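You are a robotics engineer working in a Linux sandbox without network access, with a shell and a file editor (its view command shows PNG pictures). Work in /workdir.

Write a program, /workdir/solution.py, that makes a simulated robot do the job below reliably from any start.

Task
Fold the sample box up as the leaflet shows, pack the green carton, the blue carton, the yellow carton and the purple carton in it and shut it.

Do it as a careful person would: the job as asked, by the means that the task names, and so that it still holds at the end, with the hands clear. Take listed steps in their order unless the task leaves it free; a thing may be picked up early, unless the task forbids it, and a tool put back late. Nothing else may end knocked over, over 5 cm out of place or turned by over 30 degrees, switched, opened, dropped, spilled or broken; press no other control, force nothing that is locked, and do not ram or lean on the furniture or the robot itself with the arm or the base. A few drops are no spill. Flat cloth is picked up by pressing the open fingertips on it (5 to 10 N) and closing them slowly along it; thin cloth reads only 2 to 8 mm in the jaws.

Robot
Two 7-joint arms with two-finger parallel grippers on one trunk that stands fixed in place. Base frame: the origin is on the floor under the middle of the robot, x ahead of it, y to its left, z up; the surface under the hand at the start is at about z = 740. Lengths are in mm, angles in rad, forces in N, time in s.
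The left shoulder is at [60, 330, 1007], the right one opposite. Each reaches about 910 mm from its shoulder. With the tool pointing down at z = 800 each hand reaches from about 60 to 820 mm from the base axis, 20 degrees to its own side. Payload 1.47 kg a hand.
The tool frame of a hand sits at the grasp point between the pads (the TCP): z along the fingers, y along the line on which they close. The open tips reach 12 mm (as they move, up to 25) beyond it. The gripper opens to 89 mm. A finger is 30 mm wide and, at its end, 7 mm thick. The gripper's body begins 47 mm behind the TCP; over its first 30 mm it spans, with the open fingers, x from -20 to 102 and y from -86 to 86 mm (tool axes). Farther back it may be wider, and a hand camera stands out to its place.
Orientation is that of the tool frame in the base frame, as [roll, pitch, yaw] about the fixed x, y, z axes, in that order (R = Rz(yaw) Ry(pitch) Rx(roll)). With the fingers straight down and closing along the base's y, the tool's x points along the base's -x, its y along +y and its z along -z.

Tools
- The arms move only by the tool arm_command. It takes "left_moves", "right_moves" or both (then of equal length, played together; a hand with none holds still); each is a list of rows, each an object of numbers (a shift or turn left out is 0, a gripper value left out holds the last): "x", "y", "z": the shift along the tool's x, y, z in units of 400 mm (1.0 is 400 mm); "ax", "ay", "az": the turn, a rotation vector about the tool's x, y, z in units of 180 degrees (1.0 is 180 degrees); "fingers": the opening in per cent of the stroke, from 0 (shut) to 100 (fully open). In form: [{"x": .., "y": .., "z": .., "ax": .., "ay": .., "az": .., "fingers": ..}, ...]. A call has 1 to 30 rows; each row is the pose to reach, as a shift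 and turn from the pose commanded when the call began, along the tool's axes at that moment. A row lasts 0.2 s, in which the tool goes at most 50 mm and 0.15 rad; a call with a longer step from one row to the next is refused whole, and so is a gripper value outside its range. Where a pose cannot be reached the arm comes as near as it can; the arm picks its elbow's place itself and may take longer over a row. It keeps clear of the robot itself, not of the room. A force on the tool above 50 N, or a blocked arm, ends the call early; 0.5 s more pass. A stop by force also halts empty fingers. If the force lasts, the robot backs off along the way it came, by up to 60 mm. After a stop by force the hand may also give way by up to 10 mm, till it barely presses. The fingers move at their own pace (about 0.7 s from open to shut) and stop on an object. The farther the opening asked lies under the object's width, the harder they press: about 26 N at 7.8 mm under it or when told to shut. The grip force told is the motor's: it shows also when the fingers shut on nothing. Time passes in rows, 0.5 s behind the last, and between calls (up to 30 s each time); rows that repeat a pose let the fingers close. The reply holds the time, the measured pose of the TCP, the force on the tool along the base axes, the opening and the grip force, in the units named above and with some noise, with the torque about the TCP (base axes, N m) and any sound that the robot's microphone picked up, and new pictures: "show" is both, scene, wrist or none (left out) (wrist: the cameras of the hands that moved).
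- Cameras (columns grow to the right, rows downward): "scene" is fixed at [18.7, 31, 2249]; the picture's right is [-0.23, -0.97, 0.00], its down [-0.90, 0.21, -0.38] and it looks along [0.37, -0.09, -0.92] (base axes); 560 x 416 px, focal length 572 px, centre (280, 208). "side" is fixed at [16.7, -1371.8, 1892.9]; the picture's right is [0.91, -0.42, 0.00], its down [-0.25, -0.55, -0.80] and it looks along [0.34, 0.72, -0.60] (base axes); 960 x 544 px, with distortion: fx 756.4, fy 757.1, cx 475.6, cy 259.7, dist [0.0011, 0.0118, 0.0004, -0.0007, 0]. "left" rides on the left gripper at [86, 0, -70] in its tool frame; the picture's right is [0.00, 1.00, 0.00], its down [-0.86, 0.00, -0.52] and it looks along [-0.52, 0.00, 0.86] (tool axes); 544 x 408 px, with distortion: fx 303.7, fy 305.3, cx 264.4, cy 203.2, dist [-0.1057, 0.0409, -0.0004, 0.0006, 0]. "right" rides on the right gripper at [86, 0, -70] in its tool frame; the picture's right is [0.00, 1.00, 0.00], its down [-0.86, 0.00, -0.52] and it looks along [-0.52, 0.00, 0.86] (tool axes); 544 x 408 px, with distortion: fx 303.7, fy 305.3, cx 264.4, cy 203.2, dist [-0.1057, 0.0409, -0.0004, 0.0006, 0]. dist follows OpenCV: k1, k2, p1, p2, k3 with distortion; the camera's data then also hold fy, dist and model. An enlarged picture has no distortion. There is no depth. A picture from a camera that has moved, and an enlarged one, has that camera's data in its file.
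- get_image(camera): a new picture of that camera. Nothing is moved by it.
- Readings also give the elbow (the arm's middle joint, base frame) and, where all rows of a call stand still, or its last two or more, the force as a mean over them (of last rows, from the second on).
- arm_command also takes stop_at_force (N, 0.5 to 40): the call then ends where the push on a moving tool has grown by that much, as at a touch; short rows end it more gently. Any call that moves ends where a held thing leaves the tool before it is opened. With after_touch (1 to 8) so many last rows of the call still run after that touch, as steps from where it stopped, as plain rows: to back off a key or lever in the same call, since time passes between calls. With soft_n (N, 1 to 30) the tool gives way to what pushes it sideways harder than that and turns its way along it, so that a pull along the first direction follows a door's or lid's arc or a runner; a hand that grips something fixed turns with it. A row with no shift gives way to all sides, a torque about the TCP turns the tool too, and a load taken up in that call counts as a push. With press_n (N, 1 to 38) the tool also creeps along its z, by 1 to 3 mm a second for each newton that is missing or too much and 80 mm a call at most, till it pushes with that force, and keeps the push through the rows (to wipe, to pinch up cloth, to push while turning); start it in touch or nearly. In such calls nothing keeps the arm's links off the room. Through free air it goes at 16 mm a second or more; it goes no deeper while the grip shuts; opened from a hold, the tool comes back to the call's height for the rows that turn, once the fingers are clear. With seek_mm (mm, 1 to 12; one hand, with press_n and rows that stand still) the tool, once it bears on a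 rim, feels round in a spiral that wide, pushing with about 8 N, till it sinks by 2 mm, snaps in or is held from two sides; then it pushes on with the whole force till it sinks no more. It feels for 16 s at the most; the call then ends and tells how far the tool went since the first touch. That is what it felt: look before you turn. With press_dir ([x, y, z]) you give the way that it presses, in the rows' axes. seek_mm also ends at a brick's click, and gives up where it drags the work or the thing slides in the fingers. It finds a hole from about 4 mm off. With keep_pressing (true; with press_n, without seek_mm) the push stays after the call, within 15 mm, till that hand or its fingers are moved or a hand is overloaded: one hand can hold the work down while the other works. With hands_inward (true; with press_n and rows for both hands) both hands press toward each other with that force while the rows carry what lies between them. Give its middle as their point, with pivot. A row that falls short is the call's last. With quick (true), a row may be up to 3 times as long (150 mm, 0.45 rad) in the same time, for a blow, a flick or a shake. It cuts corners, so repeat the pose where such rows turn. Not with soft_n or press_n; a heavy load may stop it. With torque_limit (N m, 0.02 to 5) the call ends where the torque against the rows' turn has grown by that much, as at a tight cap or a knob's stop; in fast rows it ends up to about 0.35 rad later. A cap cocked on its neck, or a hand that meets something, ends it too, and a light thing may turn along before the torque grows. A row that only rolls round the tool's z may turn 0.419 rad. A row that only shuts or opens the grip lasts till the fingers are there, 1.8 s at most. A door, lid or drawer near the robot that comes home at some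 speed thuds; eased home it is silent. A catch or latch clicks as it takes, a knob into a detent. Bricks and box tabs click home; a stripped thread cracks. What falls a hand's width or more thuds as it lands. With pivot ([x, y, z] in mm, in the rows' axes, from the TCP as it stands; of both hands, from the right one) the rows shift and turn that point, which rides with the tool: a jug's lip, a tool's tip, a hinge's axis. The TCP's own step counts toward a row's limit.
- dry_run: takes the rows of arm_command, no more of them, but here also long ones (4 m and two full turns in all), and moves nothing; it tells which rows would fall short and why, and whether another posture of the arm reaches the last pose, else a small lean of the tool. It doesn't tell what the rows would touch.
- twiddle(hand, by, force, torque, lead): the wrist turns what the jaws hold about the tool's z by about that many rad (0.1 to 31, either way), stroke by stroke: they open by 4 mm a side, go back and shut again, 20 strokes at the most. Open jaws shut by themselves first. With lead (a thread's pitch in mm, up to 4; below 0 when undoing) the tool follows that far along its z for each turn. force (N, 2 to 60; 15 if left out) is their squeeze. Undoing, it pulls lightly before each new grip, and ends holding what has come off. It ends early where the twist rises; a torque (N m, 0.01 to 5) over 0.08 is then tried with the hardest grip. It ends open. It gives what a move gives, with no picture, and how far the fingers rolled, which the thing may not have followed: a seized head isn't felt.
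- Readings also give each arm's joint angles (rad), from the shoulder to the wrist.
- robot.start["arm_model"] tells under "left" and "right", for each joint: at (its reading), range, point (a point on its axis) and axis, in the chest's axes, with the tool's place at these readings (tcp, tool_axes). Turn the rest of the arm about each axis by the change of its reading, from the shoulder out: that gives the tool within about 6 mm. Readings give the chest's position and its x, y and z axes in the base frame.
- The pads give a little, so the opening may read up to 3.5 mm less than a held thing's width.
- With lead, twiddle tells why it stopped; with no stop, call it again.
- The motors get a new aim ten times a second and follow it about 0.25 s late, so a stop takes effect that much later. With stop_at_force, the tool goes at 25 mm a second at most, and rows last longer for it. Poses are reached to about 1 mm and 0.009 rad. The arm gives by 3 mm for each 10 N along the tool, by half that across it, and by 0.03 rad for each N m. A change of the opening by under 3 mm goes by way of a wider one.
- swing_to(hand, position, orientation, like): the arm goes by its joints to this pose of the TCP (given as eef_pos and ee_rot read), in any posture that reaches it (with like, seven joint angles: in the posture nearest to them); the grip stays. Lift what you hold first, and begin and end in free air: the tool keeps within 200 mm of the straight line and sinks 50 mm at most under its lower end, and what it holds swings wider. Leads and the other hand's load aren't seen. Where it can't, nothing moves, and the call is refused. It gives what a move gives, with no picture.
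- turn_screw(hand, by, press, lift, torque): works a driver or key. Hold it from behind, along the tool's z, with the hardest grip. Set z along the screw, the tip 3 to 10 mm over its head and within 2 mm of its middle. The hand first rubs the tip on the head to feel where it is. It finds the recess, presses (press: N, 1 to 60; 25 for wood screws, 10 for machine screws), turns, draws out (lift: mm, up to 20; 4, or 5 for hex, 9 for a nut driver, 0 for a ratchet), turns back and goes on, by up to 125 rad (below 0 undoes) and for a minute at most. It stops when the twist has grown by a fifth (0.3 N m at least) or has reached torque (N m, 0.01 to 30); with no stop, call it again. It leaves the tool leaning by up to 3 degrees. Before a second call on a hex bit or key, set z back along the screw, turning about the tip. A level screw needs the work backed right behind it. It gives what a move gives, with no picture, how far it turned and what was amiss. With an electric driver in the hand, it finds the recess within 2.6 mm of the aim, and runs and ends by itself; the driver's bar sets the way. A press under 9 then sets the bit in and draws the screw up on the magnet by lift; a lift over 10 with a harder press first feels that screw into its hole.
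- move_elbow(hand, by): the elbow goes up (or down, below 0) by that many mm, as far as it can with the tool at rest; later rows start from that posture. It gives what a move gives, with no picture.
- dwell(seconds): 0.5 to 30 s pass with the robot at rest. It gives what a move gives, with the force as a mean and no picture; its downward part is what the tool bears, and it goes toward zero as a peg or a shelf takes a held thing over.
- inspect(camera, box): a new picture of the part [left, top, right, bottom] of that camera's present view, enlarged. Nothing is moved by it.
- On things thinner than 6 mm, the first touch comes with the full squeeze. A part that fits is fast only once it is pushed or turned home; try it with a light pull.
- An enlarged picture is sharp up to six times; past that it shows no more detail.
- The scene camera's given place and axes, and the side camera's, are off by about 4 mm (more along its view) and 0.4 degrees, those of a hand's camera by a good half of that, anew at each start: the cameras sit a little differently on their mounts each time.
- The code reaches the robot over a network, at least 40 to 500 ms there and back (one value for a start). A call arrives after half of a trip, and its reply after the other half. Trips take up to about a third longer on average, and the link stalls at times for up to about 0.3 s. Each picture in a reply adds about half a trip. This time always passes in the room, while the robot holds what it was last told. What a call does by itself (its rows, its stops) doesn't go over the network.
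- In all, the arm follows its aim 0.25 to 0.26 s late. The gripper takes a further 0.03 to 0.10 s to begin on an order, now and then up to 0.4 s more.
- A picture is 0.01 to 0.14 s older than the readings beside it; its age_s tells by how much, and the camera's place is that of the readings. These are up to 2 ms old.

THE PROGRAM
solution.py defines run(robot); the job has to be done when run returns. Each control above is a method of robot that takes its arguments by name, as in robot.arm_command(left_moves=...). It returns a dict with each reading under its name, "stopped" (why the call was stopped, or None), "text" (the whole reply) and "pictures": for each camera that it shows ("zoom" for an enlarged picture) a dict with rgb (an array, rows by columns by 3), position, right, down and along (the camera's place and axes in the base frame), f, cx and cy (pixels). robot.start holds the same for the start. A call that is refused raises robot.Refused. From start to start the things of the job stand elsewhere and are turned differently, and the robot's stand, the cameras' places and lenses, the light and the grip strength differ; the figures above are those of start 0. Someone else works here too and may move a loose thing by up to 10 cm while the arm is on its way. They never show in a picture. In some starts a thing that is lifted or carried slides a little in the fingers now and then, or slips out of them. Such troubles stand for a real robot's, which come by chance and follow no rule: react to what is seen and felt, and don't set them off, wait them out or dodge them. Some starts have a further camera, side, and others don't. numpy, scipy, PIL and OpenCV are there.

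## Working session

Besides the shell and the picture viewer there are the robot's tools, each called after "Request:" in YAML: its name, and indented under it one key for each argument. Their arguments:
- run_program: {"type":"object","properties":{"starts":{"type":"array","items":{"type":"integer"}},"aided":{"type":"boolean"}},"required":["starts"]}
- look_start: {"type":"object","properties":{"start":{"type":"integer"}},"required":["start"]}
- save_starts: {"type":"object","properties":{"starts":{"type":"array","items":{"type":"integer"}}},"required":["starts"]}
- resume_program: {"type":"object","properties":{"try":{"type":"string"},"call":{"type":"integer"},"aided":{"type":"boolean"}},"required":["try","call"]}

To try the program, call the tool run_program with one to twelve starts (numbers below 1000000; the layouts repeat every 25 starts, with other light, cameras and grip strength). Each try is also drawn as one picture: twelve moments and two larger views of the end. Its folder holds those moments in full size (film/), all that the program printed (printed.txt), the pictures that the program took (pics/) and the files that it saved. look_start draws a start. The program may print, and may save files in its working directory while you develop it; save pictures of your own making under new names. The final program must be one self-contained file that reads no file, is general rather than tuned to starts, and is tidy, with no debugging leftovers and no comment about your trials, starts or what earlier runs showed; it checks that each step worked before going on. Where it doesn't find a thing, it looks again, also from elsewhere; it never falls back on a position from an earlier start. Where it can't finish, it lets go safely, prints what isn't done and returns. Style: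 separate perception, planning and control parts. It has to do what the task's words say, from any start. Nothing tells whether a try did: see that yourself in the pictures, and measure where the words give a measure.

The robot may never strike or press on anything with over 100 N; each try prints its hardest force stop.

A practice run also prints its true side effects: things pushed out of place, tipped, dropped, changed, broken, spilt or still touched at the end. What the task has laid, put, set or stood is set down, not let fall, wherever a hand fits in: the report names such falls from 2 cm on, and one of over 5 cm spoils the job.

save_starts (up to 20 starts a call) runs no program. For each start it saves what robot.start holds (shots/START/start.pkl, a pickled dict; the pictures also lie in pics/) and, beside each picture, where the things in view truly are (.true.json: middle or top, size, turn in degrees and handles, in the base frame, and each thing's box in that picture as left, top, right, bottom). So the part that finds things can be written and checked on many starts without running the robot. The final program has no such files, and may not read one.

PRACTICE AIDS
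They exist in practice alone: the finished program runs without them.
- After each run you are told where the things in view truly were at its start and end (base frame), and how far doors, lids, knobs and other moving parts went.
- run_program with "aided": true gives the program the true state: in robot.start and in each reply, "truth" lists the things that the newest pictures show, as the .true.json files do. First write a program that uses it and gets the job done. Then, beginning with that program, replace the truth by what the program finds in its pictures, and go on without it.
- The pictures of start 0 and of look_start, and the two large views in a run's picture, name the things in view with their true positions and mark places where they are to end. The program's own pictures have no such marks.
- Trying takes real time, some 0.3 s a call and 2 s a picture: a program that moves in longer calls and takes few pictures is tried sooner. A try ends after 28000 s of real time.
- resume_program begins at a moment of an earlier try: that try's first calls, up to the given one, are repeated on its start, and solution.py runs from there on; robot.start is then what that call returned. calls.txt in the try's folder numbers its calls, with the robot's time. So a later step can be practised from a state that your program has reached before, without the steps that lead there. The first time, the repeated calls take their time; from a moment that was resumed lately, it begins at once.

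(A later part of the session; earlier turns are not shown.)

Request:
run_program:
  starts: [17,22,44,25,26,27,29,31,32,33,35,36]
  aided: true

```text
start 17: the program ran to its end; ended at 1022 s after 465 calls; force stops 0; side effects: none; picture: runs/057_start17/film.png
truly, at the start (base frame, mm): sample box middle [469.0, -56.0, 742.0], turned -154.0 degrees; green carton middle [437.0, 207.0, 750.0], turned 157.0 degrees; sample box inside top [469.0, -58.0, 743.0], turned -154.0 degrees; blue carton middle [610.0, 133.0, 750.0], turned -146.0 degrees; yellow carton middle [620.0, -317.0, 750.0], turned -130.0 degrees; purple carton middle [656.0, 7.0, 750.0], turned 36.0 degrees; sample box right back ear middle [391.0, -179.0, 742.0], turned to 0.0 degrees (shut 90.0, open 0.0); sample box right lid wing middle [432.0, -242.0, 742.0], turned to 0.0 degrees (shut 90.0, open 0.0); sample box left front ear middle [546.0, 67.0, 742.0], turned to -0.0 degrees (shut 90.0, open 0.0); sample box back wall middle [503.0, -125.0, 742.0], turned to -0.0 degrees (shut 90.0, open 0.0); sample box right side middle [357.0, -111.0, 742.0], turned to -0.0 degrees (shut 90.0, open 0.0); sample box lid middle [534.0, -189.0, 742.0], turned to 0.0 degrees (shut 90.0, open 0.0); sample box lid flap middle [564.0, -250.0, 742.0], turned to -0.0 degrees (shut 90.0, open 0.0); sample box right front ear middle [323.0, -42.0, 742.0], turned to -0.0 degrees (shut 90.0, open 0.0); sample box left side middle [580.0, -2.0, 742.0], turned to -0.0 degrees (shut 90.0, open 0.0); sample box front wall middle [435.0, 12.0, 742.0], turned to -0.0 degrees (shut 90.0, open 0.0)
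truly, at the end (base frame, mm): sample box middle [395.0, -23.0, 741.0], turned -95.0 degrees; green carton middle [428.0, 22.0, 753.0], turned -5.0 degrees; sample box inside top [397.0, -23.0, 743.0], turned -95.0 degrees; blue carton middle [380.0, 26.0, 753.0], turned 175.0 degrees; yellow carton middle [420.0, -73.0, 753.0], turned 175.0 degrees; purple carton middle [371.0, -67.0, 753.0], turned -5.0 degrees; sample box right back ear middle [443.0, -114.0, 758.0], turned to 91.1 degrees (shut 90.0, open 0.0); sample box right lid wing middle [391.0, -123.0, 764.0], turned to 101.2 degrees (shut 90.0, open 0.0); sample box right side middle [386.0, -129.0, 759.0], turned to 91.0 degrees (shut 90.0, open 0.0); sample box left side middle [404.0, 83.0, 759.0], turned to 90.1 degrees (shut 90.0, open 0.0); sample box left lid wing middle [408.0, 76.0, 764.0], turned to 97.3 degrees (shut 90.0, open 0.0); black plug middle [464.0, -582.0, 746.0], turned 177.0 degrees; green plug middle [427.0, -582.0, 746.0], turned 177.0 degrees; sample box left back ear middle [458.0, 58.0, 759.0], turned to 89.2 degrees (shut 90.0, open 0.0); blue plug middle [501.0, -594.0, 746.0], turned 177.0 degrees; sample box right front ear middle [332.0, -103.0, 758.0], turned to 89.4 degrees (shut 90.0, open 0.0)
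truly, parts that move: sample box right back ear turns from 90 (shut) to 0 (open) degrees: 0 at the start, -77.8 to 170.9 on the way, 91.1 at the end; sample box right lid wing turns from 90 (shut) to 0 (open) degrees: 0 at the start, 0 to 171.5 on the way, 101.2 at the end; sample box left front ear turns from 90 (shut) to 0 (open) degrees: -0 at the start, -77.8 to 171.6 on the way, 89.4 at the end; sample box back wall turns from 90 (shut) to 0 (open) degrees: -0 at the start, -0 to 90.7 on the way, 86.3 at the end; sample box right side turns from 90 (shut) to 0 (open) degrees: -0 at the start, -0.1 to 160.1 on the way, 91 at the end; sample box lid turns from 90 (shut) to 0 (open) degrees: 0 at the start, -0.2 to 93.8 on the way, 93.8 at the end; sample box lid flap turns from 90 (shut) to 0 (open) degrees: -0 at the start, -13 to 111.9 on the way, 85.1 at the end; sample box right front ear turns from 90 (shut) to 0 (open) degrees: -0 at the start, -77.9 to 170.1 on the way, 89.4 at the end
retry fold_back  1 t 467.8
retry fold_back  2 t 504.6
 setback stopped in row 7 (left hand): the held thing left the tool; the commanded pose is now the measured one
retry pack green 1 t 714.3
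 setback the carton is not in the fingers
retry pack green 2 t 743.6
 setback stopped in row 15 (left hand): the held thing left the tool; the commanded pose is now the measured one
retry pack green 3 t 775.5
 setback stopped in row 3 (right hand): the held thing left the tool; the commanded pose is now the measured one
retry pack yellow 1 t 873.4
The box is folded, packed and shut.

start 22: the program ran to its end; ended at 740 s after 338 calls; force stops 0; side effects: none; picture: runs/057_start22/film.png
truly, at the start (base frame, mm): sample box middle [421.0, 94.0, 742.0], turned -75.0 degrees; green carton middle [387.0, 315.0, 750.0], turned 5.0 degrees; sample box inside top [423.0, 94.0, 743.0], turned -75.0 degrees; blue carton middle [470.0, 280.0, 750.0], turned 55.0 degrees; yellow carton middle [484.0, -247.0, 750.0], turned 114.0 degrees; purple carton middle [696.0, -115.0, 750.0], turned -73.0 degrees; sample box right side middle [455.0, -26.0, 742.0], turned to -0.0 degrees (shut 90.0, open 0.0); sample box right front ear middle [380.0, -46.0, 742.0], turned to -0.0 degrees (shut 90.0, open 0.0); sample box right back ear middle [528.0, -5.0, 742.0], turned to 0.0 degrees (shut 90.0, open 0.0); sample box right lid wing middle [597.0, 23.0, 742.0], turned to 0.0 degrees (shut 90.0, open 0.0); sample box front wall middle [347.0, 73.0, 742.0], turned to -0.0 degrees (shut 90.0, open 0.0); sample box back wall middle [495.0, 114.0, 742.0], turned to -0.0 degrees (shut 90.0, open 0.0); sample box wall top middle [327.0, 68.0, 742.0], turned to 0.0 degrees (shut 90.0, open 0.0); sample box inner wall middle [308.0, 62.0, 742.0], turned to 0.0 degrees (shut 90.0, open 0.0); sample box lid middle [564.0, 133.0, 742.0], turned to 0.0 degrees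 (shut 90.0, open 0.0); sample box left back ear middle [462.0, 233.0, 742.0], turned to 0.0 degrees (shut 90.0, open 0.0)
truly, at the end (base frame, mm): sample box middle [392.0, -18.0, 741.0], turned -93.0 degrees; green carton middle [421.0, 27.0, 753.0], turned -4.0 degrees; sample box inside top [394.0, -18.0, 743.0], turned -93.0 degrees; blue carton middle [375.0, 31.0, 753.0], turned -4.0 degrees; yellow carton middle [416.0, -67.0, 753.0], turned -4.0 degrees; purple carton middle [372.0, -65.0, 753.0], turned 177.0 degrees; black plug middle [464.0, -482.0, 746.0], turned 177.0 degrees; green plug middle [427.0, -482.0, 746.0], turned 177.0 degrees; blue plug middle [501.0, -494.0, 746.0], turned 177.0 degrees; yellow plug middle [538.0, -506.0, 746.0], turned 177.0 degrees; red plug middle [390.0, -506.0, 746.0], turned 177.0 degrees; white plug middle [353.0, -494.0, 746.0], turned 177.0 degrees; sample box right back ear middle [442.0, -107.0, 759.0], turned to 91.2 degrees (shut 90.0, open 0.0); sample box right lid wing middle [391.0, -118.0, 764.0], turned to 99.5 degrees (shut 90.0, open 0.0); sample box right side middle [386.0, -124.0, 759.0], turned to 90.6 degrees (shut 90.0, open 0.0); sample box left side middle [398.0, 89.0, 759.0], turned to 90.1 degrees (shut 90.0, open 0.0)
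truly, parts that move: sample box right side turns from 90 (shut) to 0 (open) degrees: -0 at the start, -0.1 to 159.6 on the way, 90.6 at the end; sample box right front ear turns from 90 (shut) to 0 (open) degrees: -0 at the start, -76.2 to 172 on the way, 89.4 at the end; sample box right back ear turns from 90 (shut) to 0 (open) degrees: 0 at the start, -76.1 to 172 on the way, 91.2 at the end; sample box right lid wing turns from 90 (shut) to 0 (open) degrees: 0 at the start, 0 to 168.9 on the way, 99.5 at the end; sample box front wall turns from 90 (shut) to 0 (open) degrees: -0 at the start, -0 to 91.9 on the way, 89.1 at the end; sample box back wall turns from 90 (shut) to 0 (open) degrees: -0 at the start, -0 to 90.8 on the way, 86.4 at the end; sample box wall top turns from 90 (shut) to 0 (open) degrees: 0 at the start, -0.2 to 98.5 on the way, 89.2 at the end; sample box inner wall turns from 90 (shut) to 0 (open) degrees: 0 at the start, -0.6 to 111.2 on the way, 89.7 at the end
The box is folded, packed and shut.

start 44: the program ran to its end; ended at 855 s after 345 calls; force stops 0; side effects: none; picture: runs/057_start44/film.png
truly, at the start (base frame, mm): sample box middle [646.0, 81.0, 742.0], turned 170.0 degrees; green carton middle [508.0, 365.0, 750.0], turned 177.0 degrees; sample box inside top [645.0, 79.0, 743.0], turned 170.0 degrees; blue carton middle [625.0, 368.0, 750.0], turned 72.0 degrees; yellow carton middle [552.0, -177.0, 750.0], turned 107.0 degrees; purple carton middle [657.0, -252.0, 750.0], turned -46.0 degrees; sample box right lid wing middle [507.0, -48.0, 742.0], turned to 0.0 degrees (shut 90.0, open 0.0); sample box right back ear middle [511.0, 27.0, 742.0], turned to 0.0 degrees (shut 90.0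, open 0.0); sample box lid flap middle [609.0, -132.0, 742.0], turned to -0.0 degrees (shut 90.0, open 0.0); sample box lid middle [620.0, -65.0, 742.0], turned to 0.0 degrees (shut 90.0, open 0.0); sample box right front ear middle [537.0, 178.0, 742.0], turned to -0.0 degrees (shut 90.0, open 0.0); sample box back wall middle [633.0, 5.0, 742.0], turned to -0.0 degrees (shut 90.0, open 0.0); sample box right side middle [523.0, 102.0, 742.0], turned to -0.0 degrees (shut 90.0, open 0.0); sample box left lid wing middle [733.0, -87.0, 742.0], turned to 0.0 degrees (shut 90.0, open 0.0); sample box inner wall middle [666.0, 197.0, 742.0], turned to 0.0 degrees (shut 90.0, open 0.0); sample box wall top middle [663.0, 177.0, 742.0], turned to 0.0 degrees (shut 90.0, open 0.0)
truly, at the end (base frame, mm): sample box middle [477.0, -18.0, 741.0], turned -95.0 degrees; green carton middle [507.0, 23.0, 753.0], turned 175.0 degrees; sample box inside top [479.0, -18.0, 743.0], turned -95.0 degrees; blue carton middle [463.0, 30.0, 753.0], turned -5.0 degrees; yellow carton middle [498.0, -68.0, 753.0], turned -5.0 degrees; purple carton middle [454.0, -65.0, 753.0], turned 175.0 degrees; green plug middle [527.0, -432.0, 746.0], turned 177.0 degrees; white plug middle [453.0, -444.0, 746.0], turned 177.0 degrees; black plug middle [564.0, -432.0, 746.0], turned 177.0 degrees; red plug middle [490.0, -456.0, 746.0], turned 177.0 degrees; blue plug middle [601.0, -444.0, 746.0], turned 177.0 degrees; sample box right side middle [468.0, -124.0, 759.0], turned to 90.3 degrees (shut 90.0, open 0.0); sample box right lid wing middle [473.0, -118.0, 764.0], turned to 100.5 degrees (shut 90.0, open 0.0); yellow plug middle [638.0, -456.0, 746.0], turned 177.0 degrees; sample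 box right back ear middle [524.0, -108.0, 759.0], turned to 92.7 degrees (shut 90.0, open 0.0); sample box left side middle [486.0, 88.0, 759.0], turned to 91.3 degrees (shut 90.0, open 0.0)
truly, parts that move: sample box right lid wing turns from 90 (shut) to 0 (open) degrees: 0 at the start, 0 to 170.1 on the way, 100.5 at the end; sample box right back ear turns from 90 (shut) to 0 (open) degrees: 0 at the start, -72.3 to 172 on the way, 92.7 at the end; sample box lid flap turns from 90 (shut) to 0 (open) degrees: -0 at the start, -0.4 to 114.3 on the way, 85.1 at the end; sample box lid turns from 90 (shut) to 0 (open) degrees: 0 at the start, -2.4 to 93.9 on the way, 93.8 at the end; sample box right front ear turns from 90 (shut) to 0 (open) degrees: -0 at the start, -72.3 to 171.8 on the way, 89.4 at the end; sample box back wall turns from 90 (shut) to 0 (open) degrees: -0 at the start, -0 to 90.9 on the way, 86.4 at the end; sample box right side turns from 90 (shut) to 0 (open) degrees: -0 at the start, -0 to 158.4 on the way, 90.3 at the end; sample box left lid wing turns from 90 (shut) to 0 (open) degrees: 0 at the start, 0 to 172 on the way, 101.9 at the end
 setback the carton is not in the fingers
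retry lay_out  1 t 49.4
retry fold_back  1 t 452.3
The box is folded, packed and shut.

start 25: the program ran to its end; ended at 743 s after 320 calls; force stops 0; side effects: none; picture: runs/057_start25/film.png
truly, at the start (base frame, mm): sample box middle [542.0, 40.0, 742.0], turned 166.0 degrees; green carton middle [721.0, 269.0, 750.0], turned -174.0 degrees; sample box inside top [541.0, 38.0, 743.0], turned 166.0 degrees; blue carton middle [690.0, 185.0, 750.0], turned -108.0 degrees; yellow carton middle [402.0, -325.0, 750.0], turned 160.0 degrees; purple carton middle [534.0, -446.0, 750.0], turned 95.0 degrees; sample box right front ear middle [440.0, 145.0, 742.0], turned to -0.0 degrees (shut 90.0, open 0.0); sample box lid flap middle [490.0, -169.0, 742.0], turned to -0.0 degrees (shut 90.0, open 0.0); sample box right side middle [421.0, 70.0, 742.0], turned to -0.0 degrees (shut 90.0, open 0.0); sample box inner wall middle [570.0, 155.0, 742.0], turned to 0.0 degrees (shut 90.0, open 0.0); sample box wall top middle [565.0, 135.0, 742.0], turned to 0.0 degrees (shut 90.0, open 0.0); sample box front wall middle [560.0, 114.0, 742.0], turned to -0.0 degrees (shut 90.0, open 0.0); sample box left lid wing middle [616.0, -134.0, 742.0], turned to 0.0 degrees (shut 90.0, open 0.0); sample box lid middle [506.0, -104.0, 742.0], turned to 0.0 degrees (shut 90.0, open 0.0); sample box right back ear middle [403.0, -4.0, 742.0], turned to 0.0 degrees (shut 90.0, open 0.0); sample box back wall middle [523.0, -35.0, 742.0], turned to -0.0 degrees (shut 90.0, open 0.0)
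truly, at the end (base frame, mm): sample box middle [439.0, -16.0, 741.0], turned -94.0 degrees; green carton middle [468.0, 30.0, 753.0], turned 175.0 degrees; sample box inside top [441.0, -16.0, 743.0], turned -94.0 degrees; blue carton middle [422.0, 33.0, 753.0], turned 177.0 degrees; yellow carton middle [466.0, -64.0, 753.0], turned 177.0 degrees; purple carton middle [417.0, -62.0, 753.0], turned -3.0 degrees; sample box right side middle [432.0, -122.0, 759.0], turned to 90.2 degrees (shut 90.0, open 0.0); sample box right lid wing middle [438.0, -116.0, 763.0], turned to 100.3 degrees (shut 90.0, open 0.0); sample box right back ear middle [489.0, -106.0, 759.0], turned to 90.5 degrees (shut 90.0, open 0.0); sample box left side middle [446.0, 90.0, 759.0], turned to 90.5 degrees (shut 90.0, open 0.0); sample box left lid wing middle [451.0, 84.0, 762.0], turned to 98.0 degrees (shut 90.0, open 0.0); sample box right front ear middle [378.0, -97.0, 759.0], turned to 89.4 degrees (shut 90.0, open 0.0); green plug middle [477.0, -582.0, 746.0], turned 177.0 degrees; black plug middle [514.0, -582.0, 746.0], turned 177.0 degrees; sample box left back ear middle [501.0, 66.0, 759.0], turned to 89.2 degrees (shut 90.0, open 0.0); sample box left front ear middle [389.0, 72.0, 759.0], turned to 89.4 degrees (shut 90.0, open 0.0)
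truly, parts that move: sample box right front ear turns from 90 (shut) to 0 (open) degrees: -0 at the start, -76.2 to 171.6 on the way, 89.4 at the end; sample box lid flap turns from 90 (shut) to 0 (open) degrees: -0 at the start, -9.6 to 117 on the way, 84 at the end; sample box right side turns from 90 (shut) to 0 (open) degrees: -0 at the start, -0 to 159.6 on the way, 90.2 at the end; sample box inner wall turns from 90 (shut) to 0 (open) degrees: 0 at the start, -0.8 to 115.4 on the way, 91.1 at the end; sample box wall top turns from 90 (shut) to 0 (open) degrees: 0 at the start, -0.2 to 98.5 on the way, 87.8 at the end; sample box front wall turns from 90 (shut) to 0 (open) degrees: -0 at the start, -0.1 to 92 on the way, 89.1 at the end; sample box left lid wing turns from 90 (shut) to 0 (open) degrees: 0 at the start, 0 to 166.6 on the way, 98 at the end; sample box lid turns from 90 (shut) to 0 (open) degrees: 0 at the start, -0.2 to 95.1 on the way, 95.1 at the end
 setback the carton is not in the fingers
retry pack yellow 1 t 600.1
The box is folded, packed and shut.

start 26: the program ran to its end; ended at 737 s after 307 calls; force stops 0; side effects: none; picture: runs/057_start26/film.png
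truly, at the start (base frame, mm): sample box middle [497.0, -16.0, 742.0], turned -104.0 degrees; green carton middle [589.0, 359.0, 750.0], turned 60.0 degrees; sample box inside top [499.0, -16.0, 743.0], turned -104.0 degrees; blue carton middle [499.0, 359.0, 750.0], turned -24.0 degrees; yellow carton middle [444.0, -201.0, 750.0], turned -6.0 degrees; purple carton middle [636.0, -271.0, 750.0], turned 81.0 degrees; sample box left front ear middle [452.0, 123.0, 742.0], turned to -0.0 degrees (shut 90.0, open 0.0); sample box left side middle [527.0, 105.0, 742.0], turned to -0.0 degrees (shut 90.0, open 0.0); sample box right side middle [467.0, -136.0, 742.0], turned to -0.0 degrees (shut 90.0, open 0.0); sample box right front ear middle [393.0, -118.0, 742.0], turned to -0.0 degrees (shut 90.0, open 0.0); sample box right back ear middle [541.0, -154.0, 742.0], turned to 0.0 degrees (shut 90.0, open 0.0); sample box wall top middle [402.0, 8.0, 742.0], turned to 0.0 degrees (shut 90.0, open 0.0); sample box inner wall middle [382.0, 12.0, 742.0], turned to 0.0 degrees (shut 90.0, open 0.0); sample box front wall middle [422.0, 3.0, 742.0], turned to -0.0 degrees (shut 90.0, open 0.0); sample box left back ear middle [600.0, 86.0, 742.0], turned to 0.0 degrees (shut 90.0, open 0.0); sample box back wall middle [572.0, -34.0, 742.0], turned to -0.0 degrees (shut 90.0, open 0.0)
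truly, at the end (base frame, mm): sample box middle [434.0, -19.0, 741.0], turned -94.0 degrees; green carton middle [464.0, 28.0, 753.0], turned -3.0 degrees; sample box inside top [436.0, -19.0, 743.0], turned -94.0 degrees; blue carton middle [418.0, 30.0, 753.0], turned -3.0 degrees; yellow carton middle [460.0, -67.0, 753.0], turned -3.0 degrees; purple carton middle [413.0, -64.0, 753.0], turned -3.0 degrees; green plug middle [477.0, -482.0, 746.0], turned 177.0 degrees; black plug middle [514.0, -482.0, 746.0], turned 177.0 degrees; blue plug middle [551.0, -494.0, 746.0], turned 177.0 degrees; red plug middle [440.0, -506.0, 746.0], turned 177.0 degrees; white plug middle [403.0, -494.0, 746.0], turned 177.0 degrees; sample box right side middle [427.0, -124.0, 759.0], turned to 91.6 degrees (shut 90.0, open 0.0); yellow plug middle [588.0, -506.0, 746.0], turned 177.0 degrees; sample box right lid wing middle [433.0, -118.0, 763.0], turned to 101.7 degrees (shut 90.0, open 0.0); sample box right back ear middle [484.0, -108.0, 758.0], turned to 91.7 degrees (shut 90.0, open 0.0); sample box left side middle [441.0, 88.0, 759.0], turned to 90.1 degrees (shut 90.0, open 0.0)
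truly, parts that move: sample box left front ear turns from 90 (shut) to 0 (open) degrees: -0 at the start, -74.6 to 170.6 on the way, 89.4 at the end; sample box left side turns from 90 (shut) to 0 (open) degrees: -0 at the start, -0 to 159.1 on the way, 90.1 at the end; sample box right side turns from 90 (shut) to 0 (open) degrees: -0 at the start, -0 to 159.2 on the way, 91.6 at the end; sample box right front ear turns from 90 (shut) to 0 (open) degrees: -0 at the start, -74.9 to 170.2 on the way, 89.4 at the end; sample box right back ear turns from 90 (shut) to 0 (open) degrees: 0 at the start, -74.9 to 168.5 on the way, 91.7 at the end; sample box wall top turns from 90 (shut) to 0 (open) degrees: 0 at the start, -0.1 to 98.8 on the way, 88.3 at the end; sample box inner wall turns from 90 (shut) to 0 (open) degrees: 0 at the start, -0.1 to 111.3 on the way, 90.5 at the end; sample box front wall turns from 90 (shut) to 0 (open) degrees: -0 at the start, -0 to 91.9 on the way, 89.1 at the end
The box is folded, packed and shut.

start 27: the program ran to its end; ended at 1073 s after 411 calls; force stops 1, the hardest at 50 N; side effects: none; picture: runs/057_start27/film.png
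truly, at the start (base frame, mm): sample box middle [499.0, 14.0, 742.0], turned -168.0 degrees; green carton middle [355.0, 225.0, 750.0], turned -40.0 degrees; sample box inside top [500.0, 12.0, 743.0], turned -168.0 degrees; blue carton middle [450.0, 253.0, 750.0], turned -64.0 degrees; yellow carton middle [604.0, -256.0, 750.0], turned -156.0 degrees; purple carton middle [437.0, -400.0, 750.0], turned -165.0 degrees; sample box right lid wing middle [418.0, -157.0, 742.0], turned to 0.0 degrees (shut 90.0, open 0.0); sample box inner wall middle [475.0, 130.0, 742.0], turned to 0.0 degrees (shut 90.0, open 0.0); sample box wall top middle [479.0, 110.0, 742.0], turned to 0.0 degrees (shut 90.0, open 0.0); sample box front wall middle [483.0, 89.0, 742.0], turned to -0.0 degrees (shut 90.0, open 0.0); sample box right back ear middle [394.0, -86.0, 742.0], turned to 0.0 degrees (shut 90.0, open 0.0); sample box lid flap middle [544.0, -197.0, 742.0], turned to -0.0 degrees (shut 90.0, open 0.0); sample box right front ear middle [362.0, 64.0, 742.0], turned to -0.0 degrees (shut 90.0, open 0.0); sample box lid middle [530.0, -131.0, 742.0], turned to 0.0 degrees (shut 90.0, open 0.0); sample box back wall middle [515.0, -61.0, 742.0], turned to -0.0 degrees (shut 90.0, open 0.0); sample box right side middle [378.0, -12.0, 742.0], turned to -0.0 degrees (shut 90.0, open 0.0)
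truly, at the end (base frame, mm): sample box middle [366.0, -14.0, 741.0], turned -95.0 degrees; green carton middle [382.0, 34.0, 753.0], turned -2.0 degrees; sample box inside top [367.0, -14.0, 743.0], turned -95.0 degrees; blue carton middle [340.0, 39.0, 753.0], turned 176.0 degrees; yellow carton middle [382.0, -61.0, 753.0], turned 177.0 degrees; purple carton middle [340.0, -60.0, 753.0], turned 177.0 degrees; black plug middle [414.0, -532.0, 746.0], turned 177.0 degrees; blue plug middle [451.0, -544.0, 746.0], turned 177.0 degrees; sample box right back ear middle [413.0, -104.0, 758.0], turned to 91.1 degrees (shut 90.0, open 0.0); yellow plug middle [488.0, -556.0, 746.0], turned 177.0 degrees; sample box right lid wing middle [361.0, -114.0, 772.0], turned to 98.1 degrees (shut 90.0, open 0.0); green plug middle [377.0, -532.0, 746.0], turned 177.0 degrees; sample box right side middle [357.0, -120.0, 759.0], turned to 92.2 degrees (shut 90.0, open 0.0); sample box left lid wing middle [379.0, 85.0, 772.0], turned to 100.6 degrees (shut 90.0, open 0.0); sample box left side middle [375.0, 92.0, 759.0], turned to 90.3 degrees (shut 90.0, open 0.0); sample box left back ear middle [429.0, 67.0, 759.0], turned to 89.1 degrees (shut 90.0, open 0.0)
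truly, parts that move: sample box right lid wing turns from 90 (shut) to 0 (open) degrees: 0 at the start, 0 to 165.8 on the way, 98.1 at the end; sample box inner wall turns from 90 (shut) to 0 (open) degrees: 0 at the start, 0 to 110.9 on the way, 86.4 at the end; sample box wall top turns from 90 (shut) to 0 (open) degrees: 0 at the start, 0 to 98.5 on the way, 92.5 at the end; sample box front wall turns from 90 (shut) to 0 (open) degrees: -0 at the start, -0 to 91.9 on the way, 89.1 at the end; sample box right back ear turns from 90 (shut) to 0 (open) degrees: 0 at the start, -72.3 to 172 on the way, 91.1 at the end; sample box lid flap turns from 90 (shut) to 0 (open) degrees: -0 at the start, -12.9 to 120.5 on the way, 88.5 at the end; sample box right front ear turns from 90 (shut) to 0 (open) degrees: -0 at the start, -72.3 to 170.3 on the way, 89.4 at the end; sample box lid turns from 90 (shut) to 0 (open) degrees: 0 at the start, -0.1 to 86.9 on the way, 86.9 at the end
 setback the box is not between the hands
retry lay_out  1 t 103.8
retry fold_side left 1 t 315.4
retry fold_side left 2 t 363.5
 setback stopped in row 3 (right hand): the force on the tool passed its limit at 50 N (the readings are from after the stop); the commanded pose is now the measured one
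retry fold_ears left 1 t 443.9
retry fold_back  1 t 659.6
The box is folded, packed and shut.

start 29: the program ran to its end; ended at 795 s after 374 calls; force stops 0; side effects: none; picture: runs/057_start29/film.png
truly, at the start (base frame, mm): sample box middle [509.0, 84.0, 742.0], turned 106.0 degrees; green carton middle [356.0, 209.0, 750.0], turned -44.0 degrees; sample box inside top [507.0, 83.0, 743.0], turned 106.0 degrees; blue carton middle [564.0, 355.0, 750.0], turned 145.0 degrees; yellow carton middle [319.0, -161.0, 750.0], turned -156.0 degrees; purple carton middle [355.0, -285.0, 750.0], turned 162.0 degrees; sample box left lid wing middle [397.0, -69.0, 742.0], turned to 0.0 degrees (shut 90.0, open 0.0); sample box left back ear middle [471.0, -56.0, 742.0], turned to 0.0 degrees (shut 90.0, open 0.0); sample box left side middle [544.0, -35.0, 742.0], turned to -0.0 degrees (shut 90.0, open 0.0); sample box right back ear middle [401.0, 181.0, 742.0], turned to 0.0 degrees (shut 90.0, open 0.0); sample box right side middle [474.0, 203.0, 742.0], turned to -0.0 degrees (shut 90.0, open 0.0); sample box right lid wing middle [332.0, 151.0, 742.0], turned to 0.0 degrees (shut 90.0, open 0.0); sample box lid middle [367.0, 42.0, 742.0], turned to 0.0 degrees (shut 90.0, open 0.0); sample box back wall middle [435.0, 62.0, 742.0], turned to -0.0 degrees (shut 90.0, open 0.0); sample box right front ear middle [548.0, 224.0, 742.0], turned to -0.0 degrees (shut 90.0, open 0.0); sample box lid flap middle [302.0, 23.0, 742.0], turned to -0.0 degrees (shut 90.0, open 0.0)
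truly, at the end (base frame, mm): sample box middle [363.0, -16.0, 741.0], turned -93.0 degrees; green carton middle [390.0, 28.0, 753.0], turned 177.0 degrees; sample box inside top [365.0, -16.0, 743.0], turned -93.0 degrees; blue carton middle [347.0, 32.0, 753.0], turned -3.0 degrees; yellow carton middle [388.0, -66.0, 753.0], turned 177.0 degrees; purple carton middle [338.0, -62.0, 753.0], turned 177.0 degrees; blue plug middle [451.0, -494.0, 746.0], turned 177.0 degrees; black plug middle [414.0, -482.0, 746.0], turned 177.0 degrees; yellow plug middle [488.0, -506.0, 746.0], turned 177.0 degrees; green plug middle [377.0, -482.0, 746.0], turned 177.0 degrees; sample box right back ear middle [413.0, -106.0, 759.0], turned to 91.9 degrees (shut 90.0, open 0.0); red plug middle [340.0, -506.0, 746.0], turned 177.0 degrees; sample box right lid wing middle [362.0, -116.0, 764.0], turned to 101.6 degrees (shut 90.0, open 0.0); sample box right side middle [357.0, -123.0, 759.0], turned to 90.5 degrees (shut 90.0, open 0.0); white plug middle [303.0, -494.0, 746.0], turned 177.0 degrees; sample box left side middle [369.0, 90.0, 759.0], turned to 90.8 degrees (shut 90.0, open 0.0)
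truly, parts that move: sample box left lid wing turns from 90 (shut) to 0 (open) degrees: 0 at the start, 0 to 170.3 on the way, 100.5 at the end; sample box left back ear turns from 90 (shut) to 0 (open) degrees: 0 at the start, -75.8 to 172 on the way, 91.1 at the end; sample box left side turns from 90 (shut) to 0 (open) degrees: -0 at the start, -0 to 159.5 on the way, 90.8 at the end; sample box right back ear turns from 90 (shut) to 0 (open) degrees: 0 at the start, -78.9 to 170.3 on the way, 91.9 at the end; sample box right side turns from 90 (shut) to 0 (open) degrees: -0 at the start, -0 to 160.7 on the way, 90.5 at the end; sample box right lid wing turns from 90 (shut) to 0 (open) degrees: 0 at the start, 0 to 172 on the way, 101.6 at the end; sample box lid turns from 90 (shut) to 0 (open) degrees: 0 at the start, -0.1 to 93.9 on the way, 93.9 at the end; sample box back wall turns from 90 (shut) to 0 (open) degrees: -0 at the start, -0 to 90.8 on the way, 86.5 at the end
 setback stopped in row 11 (left hand): the held thing left the tool; the commanded pose is now the measured one
retry pack green 1 t 572.5
 setback the carton is not in the fingers
retry pack green 2 t 598.8
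The box is folded, packed and shut.

start 31: the program ran to its end; ended at 790 s after 328 calls; force stops 0; side effects: none; picture: runs/057_start31/film.png
truly, at the start (base frame, mm): sample box middle [509.0, 2.0, 742.0], turned 87.0 degrees; green carton middle [382.0, 224.0, 750.0], turned 72.0 degrees; sample box inside top [508.0, 2.0, 743.0], turned 87.0 degrees; blue carton middle [493.0, 257.0, 750.0], turned -120.0 degrees; yellow carton middle [569.0, -295.0, 750.0], turned 54.0 degrees; purple carton middle [478.0, -194.0, 750.0], turned -120.0 degrees; sample box left back ear middle [427.0, -117.0, 742.0], turned to 0.0 degrees (shut 90.0, open 0.0); sample box right back ear middle [440.0, 130.0, 742.0], turned to 0.0 degrees (shut 90.0, open 0.0); sample box left side middle [503.0, -122.0, 742.0], turned to -0.0 degrees (shut 90.0, open 0.0); sample box left lid wing middle [353.0, -104.0, 742.0], turned to 0.0 degrees (shut 90.0, open 0.0); sample box right lid wing middle [365.0, 125.0, 742.0], turned to 0.0 degrees (shut 90.0, open 0.0); sample box right side middle [516.0, 126.0, 742.0], turned to -0.0 degrees (shut 90.0, open 0.0); sample box left front ear middle [579.0, -126.0, 742.0], turned to -0.0 degrees (shut 90.0, open 0.0); sample box back wall middle [433.0, 7.0, 742.0], turned to -0.0 degrees (shut 90.0, open 0.0); sample box right front ear middle [593.0, 122.0, 742.0], turned to -0.0 degrees (shut 90.0, open 0.0); sample box lid middle [361.0, 10.0, 742.0], turned to 0.0 degrees (shut 90.0, open 0.0)
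truly, at the end (base frame, mm): sample box middle [398.0, -20.0, 741.0], turned -94.0 degrees; green carton middle [428.0, 26.0, 753.0], turned -4.0 degrees; sample box inside top [400.0, -20.0, 743.0], turned -94.0 degrees; blue carton middle [381.0, 28.0, 753.0], turned 176.0 degrees; yellow carton middle [423.0, -70.0, 753.0], turned -4.0 degrees; purple carton middle [375.0, -63.0, 753.0], turned 176.0 degrees; black plug middle [464.0, -482.0, 746.0], turned 177.0 degrees; green plug middle [427.0, -482.0, 746.0], turned 177.0 degrees; blue plug middle [501.0, -494.0, 746.0], turned 177.0 degrees; yellow plug middle [538.0, -506.0, 746.0], turned 177.0 degrees; red plug middle [390.0, -506.0, 746.0], turned 177.0 degrees; sample box right back ear middle [447.0, -109.0, 759.0], turned to 92.3 degrees (shut 90.0, open 0.0); sample box right lid wing middle [396.0, -120.0, 763.0], turned to 97.2 degrees (shut 90.0, open 0.0); sample box right side middle [391.0, -126.0, 759.0], turned to 90.3 degrees (shut 90.0, open 0.0); white plug middle [353.0, -494.0, 746.0], turned 177.0 degrees; sample box left side middle [406.0, 87.0, 759.0], turned to 90.1 degrees (shut 90.0, open 0.0)
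truly, parts that move: sample box left back ear turns from 90 (shut) to 0 (open) degrees: 0 at the start, -73.4 to 171.6 on the way, 92.2 at the end; sample box right back ear turns from 90 (shut) to 0 (open) degrees: 0 at the start, -77.2 to 170.1 on the way, 92.3 at the end; sample box left side turns from 90 (shut) to 0 (open) degrees: -0 at the start, -0 to 158.7 on the way, 90.1 at the end; sample box left lid wing turns from 90 (shut) to 0 (open) degrees: 0 at the start, 0 to 168.3 on the way, 99.6 at the end; sample box right lid wing turns from 90 (shut) to 0 (open) degrees: 0 at the start, 0 to 164.6 on the way, 97.2 at the end; sample box right side turns from 90 (shut) to 0 (open) degrees: -0 at the start, -0 to 159.9 on the way, 90.3 at the end; sample box left front ear turns from 90 (shut) to 0 (open) degrees: -0 at the start, -73.4 to 170.2 on the way, 89.4 at the end; sample box back wall turns from 90 (shut) to 0 (open) degrees: -0 at the start, -0 to 90.8 on the way, 86.5 at the end
The box is folded, packed and shut.

start 32: the program ran to its end; ended at 862 s after 347 calls; force stops 0; side effects: none; picture: runs/057_start32/film.png
truly, at the start (base frame, mm): sample box middle [591.0, 56.0, 742.0], turned 109.0 degrees; green carton middle [636.0, 253.0, 750.0], turned -13.0 degrees; sample box inside top [590.0, 56.0, 743.0], turned 109.0 degrees; blue carton middle [477.0, 309.0, 750.0], turned 62.0 degrees; yellow carton middle [491.0, -197.0, 750.0], turned 11.0 degrees; purple carton middle [729.0, -212.0, 750.0], turned -141.0 degrees; sample box left lid wing middle [486.0, -100.0, 742.0], turned to 0.0 degrees (shut 90.0, open 0.0); sample box left back ear middle [559.0, -85.0, 742.0], turned to 0.0 degrees (shut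 90.0, open 0.0); sample box lid flap middle [387.0, -13.0, 742.0], turned to -0.0 degrees (shut 90.0, open 0.0); sample box lid middle [451.0, 9.0, 742.0], turned to 0.0 degrees (shut 90.0, open 0.0); sample box back wall middle [519.0, 32.0, 742.0], turned to -0.0 degrees (shut 90.0, open 0.0); sample box left side middle [631.0, -61.0, 742.0], turned to -0.0 degrees (shut 90.0, open 0.0); sample box right lid wing middle [412.0, 117.0, 742.0], turned to 0.0 degrees (shut 90.0, open 0.0); sample box right back ear middle [480.0, 149.0, 742.0], turned to 0.0 degrees (shut 90.0, open 0.0); sample box right side middle [552.0, 174.0, 742.0], turned to -0.0 degrees (shut 90.0, open 0.0); sample box left front ear middle [704.0, -36.0, 742.0], turned to -0.0 degrees (shut 90.0, open 0.0)
truly, at the end (base frame, mm): sample box middle [480.0, -20.0, 741.0], turned -92.0 degrees; green carton middle [512.0, 24.0, 753.0], turned 177.0 degrees; sample box inside top [482.0, -20.0, 743.0], turned -92.0 degrees; blue carton middle [464.0, 29.0, 753.0], turned -2.0 degrees; yellow carton middle [506.0, -68.0, 753.0], turned -2.0 degrees; purple carton middle [462.0, -69.0, 753.0], turned 178.0 degrees; green plug middle [527.0, -482.0, 746.0], turned 177.0 degrees; white plug middle [453.0, -494.0, 746.0], turned 177.0 degrees; black plug middle [564.0, -482.0, 746.0], turned 177.0 degrees; red plug middle [490.0, -506.0, 746.0], turned 177.0 degrees; sample box right lid wing middle [481.0, -120.0, 767.0], turned to 101.1 degrees (shut 90.0, open 0.0); sample box right side middle [476.0, -126.0, 759.0], turned to 90.4 degrees (shut 90.0, open 0.0); blue plug middle [601.0, -494.0, 746.0], turned 177.0 degrees; sample box right back ear middle [532.0, -108.0, 759.0], turned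 to 92.1 degrees (shut 90.0, open 0.0); sample box right front ear middle [421.0, -103.0, 759.0], turned to 89.4 degrees (shut 90.0, open 0.0); yellow plug middle [638.0, -506.0, 746.0], turned 177.0 degrees
truly, parts that move: sample box left lid wing turns from 90 (shut) to 0 (open) degrees: 0 at the start, 0 to 167.9 on the way, 99.1 at the end; sample box left back ear turns from 90 (shut) to 0 (open) degrees: 0 at the start, -74.3 to 172 on the way, 92.1 at the end; sample box lid flap turns from 90 (shut) to 0 (open) degrees: -0 at the start, -10 to 116.6 on the way, 87.2 at the end; sample box lid turns from 90 (shut) to 0 (open) degrees: 0 at the start, -0.2 to 92.5 on the way, 90.7 at the end; sample box back wall turns from 90 (shut) to 0 (open) degrees: -0 at the start, -0 to 90.8 on the way, 86 at the end; sample box left side turns from 90 (shut) to 0 (open) degrees: -0 at the start, -0 to 159 on the way, 90.2 at the end; sample box right lid wing turns from 90 (shut) to 0 (open) degrees: 0 at the start, 0 to 170.8 on the way, 101.1 at the end; sample box right back ear turns from 90 (shut) to 0 (open) degrees: 0 at the start, -76.5 to 172 on the way, 92.1 at the end
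The box is folded, packed and shut.

start 33: the program ran to its end; ended at 899 s after 356 calls; force stops 0; side effects: none; picture: runs/057_start33/film.png
truly, at the start (base frame, mm): sample box middle [444.0, 73.0, 741.0], turned -71.0 degrees; green carton middle [402.0, 367.0, 750.0], turned 86.0 degrees; sample box inside top [445.0, 74.0, 743.0], turned -71.0 degrees; blue carton middle [546.0, 334.0, 750.0], turned -12.0 degrees; yellow carton middle [351.0, -163.0, 750.0], turned 176.0 degrees; purple carton middle [544.0, -171.0, 750.0], turned 76.0 degrees; sample box right front ear middle [412.0, -69.0, 741.0], turned to 0.0 degrees (shut 90.0, open 0.0); sample box right side middle [484.0, -44.0, 741.0], turned to 0.0 degrees (shut 90.0, open 0.0); sample box left back ear middle [475.0, 215.0, 741.0], turned to 0.0 degrees (shut 90.0, open 0.0); sample box right back ear middle [556.0, -19.0, 741.0], turned to 0.0 degrees (shut 90.0, open 0.0); sample box left side middle [403.0, 191.0, 741.0], turned to 0.0 degrees (shut 90.0, open 0.0); sample box left lid wing middle [549.0, 231.0, 741.0], turned to 0.0 degrees (shut 90.0, open 0.0); sample box front wall middle [371.0, 48.0, 741.0], turned to -0.0 degrees (shut 90.0, open 0.0); sample box wall top middle [352.0, 41.0, 741.0], turned to -0.0 degrees (shut 90.0, open 0.0); sample box inner wall middle [332.0, 35.0, 741.0], turned to 0.0 degrees (shut 90.0, open 0.0); sample box left front ear middle [331.0, 165.0, 741.0], turned to 0.0 degrees (shut 90.0, open 0.0)
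truly, at the end (base frame, mm): sample box middle [397.0, -22.0, 741.0], turned -93.0 degrees; green carton middle [427.0, 24.0, 753.0], turned -3.0 degrees; sample box inside top [398.0, -22.0, 743.0], turned -93.0 degrees; blue carton middle [380.0, 26.0, 753.0], turned -4.0 degrees; yellow carton middle [420.0, -71.0, 753.0], turned -3.0 degrees; purple carton middle [374.0, -68.0, 753.0], turned -3.0 degrees; black plug middle [464.0, -432.0, 746.0], turned 177.0 degrees; blue plug middle [501.0, -444.0, 746.0], turned 177.0 degrees; green plug middle [427.0, -432.0, 746.0], turned 177.0 degrees; yellow plug middle [538.0, -456.0, 746.0], turned 177.0 degrees; red plug middle [390.0, -456.0, 746.0], turned 177.0 degrees; white plug middle [353.0, -444.0, 746.0], turned 177.0 degrees; sample box right back ear middle [447.0, -111.0, 759.0], turned to 91.5 degrees (shut 90.0, open 0.0); sample box right lid wing middle [395.0, -122.0, 764.0], turned to 99.9 degrees (shut 90.0, open 0.0); sample box right side middle [390.0, -128.0, 759.0], turned to 90.4 degrees (shut 90.0, open 0.0); sample box left side middle [403.0, 84.0, 759.0], turned to 90.3 degrees (shut 90.0, open 0.0)
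truly, parts that move: sample box right front ear turns from 90 (shut) to 0 (open) degrees: 0 at the start, -76.2 to 171.8 on the way, 89.4 at the end; sample box right side turns from 90 (shut) to 0 (open) degrees: 0 at the start, 0 to 159.6 on the way, 90.4 at the end; sample box left back ear turns from 90 (shut) to 0 (open) degrees: 0 at the start, -76.4 to 172 on the way, 89.2 at the end; sample box right back ear turns from 90 (shut) to 0 (open) degrees: 0 at the start, -76.1 to 170.2 on the way, 91.5 at the end; sample box left side turns from 90 (shut) to 0 (open) degrees: 0 at the start, 0 to 159.7 on the way, 90.3 at the end; sample box left lid wing turns from 90 (shut) to 0 (open) degrees: 0 at the start, 0 to 168.6 on the way, 99.9 at the end; sample box front wall turns from 90 (shut) to 0 (open) degrees: -0 at the start, -0 to 91.9 on the way, 89.1 at the end; sample box wall top turns from 90 (shut) to 0 (open) degrees: -0 at the start, -0 to 98.5 on the way, 89.5 at the end
 setback the carton is not in the fingers
retry lay_out  1 t 57.3
 setback stopped in row 13 (left hand): the held thing left the tool; the commanded pose is now the measured one
retry pack green 1 t 660.7
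The box is folded, packed and shut.

start 35: the program ran to its end; ended at 942 s after 364 calls; force stops 0; side effects: none; picture: runs/057_start35/film.png
truly, at the start (base frame, mm): sample box middle [545.0, -47.0, 742.0], turned -74.0 degrees; green carton middle [560.0, 207.0, 750.0], turned 161.0 degrees; sample box inside top [546.0, -46.0, 743.0], turned -74.0 degrees; blue carton middle [579.0, 323.0, 750.0], turned 61.0 degrees; yellow carton middle [533.0, -317.0, 750.0], turned -98.0 degrees; purple carton middle [627.0, -213.0, 750.0], turned 114.0 degrees; sample box right front ear middle [506.0, -187.0, 742.0], turned to -0.0 degrees (shut 90.0, open 0.0); sample box inner wall middle [432.0, -80.0, 742.0], turned to 0.0 degrees (shut 90.0, open 0.0); sample box wall top middle [451.0, -74.0, 742.0], turned to 0.0 degrees (shut 90.0, open 0.0); sample box left front ear middle [436.0, 50.0, 742.0], turned to -0.0 degrees (shut 90.0, open 0.0); sample box front wall middle [471.0, -68.0, 742.0], turned to -0.0 degrees (shut 90.0, open 0.0); sample box left side middle [510.0, 72.0, 742.0], turned to -0.0 degrees (shut 90.0, open 0.0); sample box right side middle [580.0, -166.0, 742.0], turned to -0.0 degrees (shut 90.0, open 0.0); sample box left back ear middle [583.0, 94.0, 742.0], turned to 0.0 degrees (shut 90.0, open 0.0); sample box right back ear middle [653.0, -144.0, 742.0], turned to 0.0 degrees (shut 90.0, open 0.0); sample box left lid wing middle [657.0, 106.0, 742.0], turned to 0.0 degrees (shut 90.0, open 0.0)
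truly, at the end (base frame, mm): sample box middle [434.0, -18.0, 741.0], turned -96.0 degrees; green carton middle [466.0, 26.0, 753.0], turned -7.0 degrees; sample box inside top [436.0, -18.0, 743.0], turned -96.0 degrees; blue carton middle [417.0, 32.0, 753.0], turned -7.0 degrees; yellow carton middle [455.0, -68.0, 753.0], turned 174.0 degrees; purple carton middle [409.0, -63.0, 753.0], turned -6.0 degrees; green plug middle [477.0, -482.0, 746.0], turned 177.0 degrees; black plug middle [514.0, -482.0, 746.0], turned 177.0 degrees; blue plug middle [551.0, -494.0, 746.0], turned 177.0 degrees; red plug middle [440.0, -506.0, 746.0], turned 177.0 degrees; white plug middle [403.0, -494.0, 746.0], turned 177.0 degrees; yellow plug middle [588.0, -506.0, 746.0], turned 177.0 degrees; sample box right side middle [422.0, -123.0, 759.0], turned to 91.7 degrees (shut 90.0, open 0.0); sample box right lid wing middle [428.0, -117.0, 764.0], turned to 102.0 degrees (shut 90.0, open 0.0); sample box right back ear middle [478.0, -109.0, 758.0], turned to 94.2 degrees (shut 90.0, open 0.0); sample box left side middle [446.0, 87.0, 759.0], turned to 91.0 degrees (shut 90.0, open 0.0)
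truly, parts that move: sample box right front ear turns from 90 (shut) to 0 (open) degrees: -0 at the start, -74.2 to 170.3 on the way, 89.4 at the end; sample box inner wall turns from 90 (shut) to 0 (open) degrees: 0 at the start, -0.5 to 111.3 on the way, 88.4 at the end; sample box wall top turns from 90 (shut) to 0 (open) degrees: 0 at the start, -0.2 to 99 on the way, 90.4 at the end; sample box left front ear turns from 90 (shut) to 0 (open) degrees: -0 at the start, -76.1 to 172 on the way, 89.4 at the end; sample box front wall turns from 90 (shut) to 0 (open) degrees: -0 at the start, -0 to 92 on the way, 89.1 at the end; sample box left side turns from 90 (shut) to 0 (open) degrees: -0 at the start, -0.1 to 159.6 on the way, 91 at the end; sample box right side turns from 90 (shut) to 0 (open) degrees: -0 at the start, -0 to 159 on the way, 91.7 at the end; sample box left back ear turns from 90 (shut) to 0 (open) degrees: 0 at the start, -76.1 to 172 on the way, 89.2 at the end
 setback the box is not between the hands
retry lay_out  1 t 105.6
retry fold_back  1 t 469.1
retry fold_back  2 t 505.8
The box is folded, packed and shut.

start 36: the program ran to its end; ended at 733 s after 327 calls; force stops 0; side effects: none; picture: runs/057_start36/film.png
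truly, at the start (base frame, mm): sample box middle [469.0, 33.0, 741.0], turned -87.0 degrees; green carton middle [609.0, 268.0, 750.0], turned 91.0 degrees; sample box inside top [471.0, 33.0, 743.0], turned -87.0 degrees; blue carton middle [501.0, 304.0, 750.0], turned -3.0 degrees; yellow carton middle [682.0, -224.0, 750.0], turned -24.0 degrees; purple carton middle [582.0, -298.0, 750.0], turned -108.0 degrees; sample box right side middle [475.0, -91.0, 741.0], turned to 0.0 degrees (shut 90.0, open 0.0); sample box right back ear middle [551.0, -87.0, 741.0], turned to 0.0 degrees (shut 90.0, open 0.0); sample box right front ear middle [398.0, -94.0, 741.0], turned to 0.0 degrees (shut 90.0, open 0.0); sample box right lid wing middle [625.0, -75.0, 741.0], turned to 0.0 degrees (shut 90.0, open 0.0); sample box left front ear middle [387.0, 153.0, 741.0], turned to 0.0 degrees (shut 90.0, open 0.0); sample box left side middle [463.0, 157.0, 741.0], turned to 0.0 degrees (shut 90.0, open 0.0); sample box back wall middle [546.0, 36.0, 741.0], turned to -0.0 degrees (shut 90.0, open 0.0); sample box left back ear middle [539.0, 160.0, 741.0], turned to 0.0 degrees (shut 90.0, open 0.0); sample box front wall middle [392.0, 29.0, 741.0], turned to -0.0 degrees (shut 90.0, open 0.0); sample box wall top middle [372.0, 28.0, 741.0], turned to -0.0 degrees (shut 90.0, open 0.0)
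truly, at the end (base frame, mm): sample box middle [399.0, -21.0, 741.0], turned -94.0 degrees; green carton middle [428.0, 25.0, 753.0], turned -5.0 degrees; sample box inside top [400.0, -21.0, 743.0], turned -94.0 degrees; blue carton middle [382.0, 28.0, 753.0], turned -5.0 degrees; yellow carton middle [421.0, -71.0, 753.0], turned 176.0 degrees; purple carton middle [377.0, -67.0, 753.0], turned 176.0 degrees; black plug middle [464.0, -482.0, 746.0], turned 177.0 degrees; green plug middle [427.0, -482.0, 746.0], turned 177.0 degrees; blue plug middle [501.0, -494.0, 746.0], turned 177.0 degrees; yellow plug middle [538.0, -506.0, 746.0], turned 177.0 degrees; red plug middle [390.0, -506.0, 746.0], turned 177.0 degrees; sample box right back ear middle [448.0, -111.0, 758.0], turned to 90.9 degrees (shut 90.0, open 0.0); sample box right lid wing middle [396.0, -121.0, 764.0], turned to 100.2 degrees (shut 90.0, open 0.0); sample box right side middle [391.0, -127.0, 759.0], turned to 90.9 degrees (shut 90.0, open 0.0); white plug middle [353.0, -494.0, 746.0], turned 177.0 degrees; sample box left side middle [407.0, 85.0, 759.0], turned to 90.5 degrees (shut 90.0, open 0.0)
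truly, parts that move: sample box right side turns from 90 (shut) to 0 (open) degrees: 0 at the start, 0 to 159.5 on the way, 90.9 at the end; sample box right back ear turns from 90 (shut) to 0 (open) degrees: 0 at the start, -76 to 169.5 on the way, 90.9 at the end; sample box right front ear turns from 90 (shut) to 0 (open) degrees: 0 at the start, -76 to 170.8 on the way, 89.4 at the end; sample box right lid wing turns from 90 (shut) to 0 (open) degrees: 0 at the start, 0 to 169.9 on the way, 100.2 at the end; sample box left front ear turns from 90 (shut) to 0 (open) degrees: 0 at the start, -78.1 to 171.2 on the way, 89.4 at the end; sample box left side turns from 90 (shut) to 0 (open) degrees: 0 at the start, 0 to 160.2 on the way, 90.5 at the end; sample box back wall turns from 90 (shut) to 0 (open) degrees: -0 at the start, -0 to 90.9 on the way, 86.4 at the end; sample box left back ear turns from 90 (shut) to 0 (open) degrees: 0 at the start, -78.1 to 169.7 on the way, 90 at the end
retry fold_side left 1 t 152.3
retry fold_back  1 t 355.6
 setback the carton is not in the fingers
retry pack blue 1 t 560.7
The box is folded, packed and shut.
```

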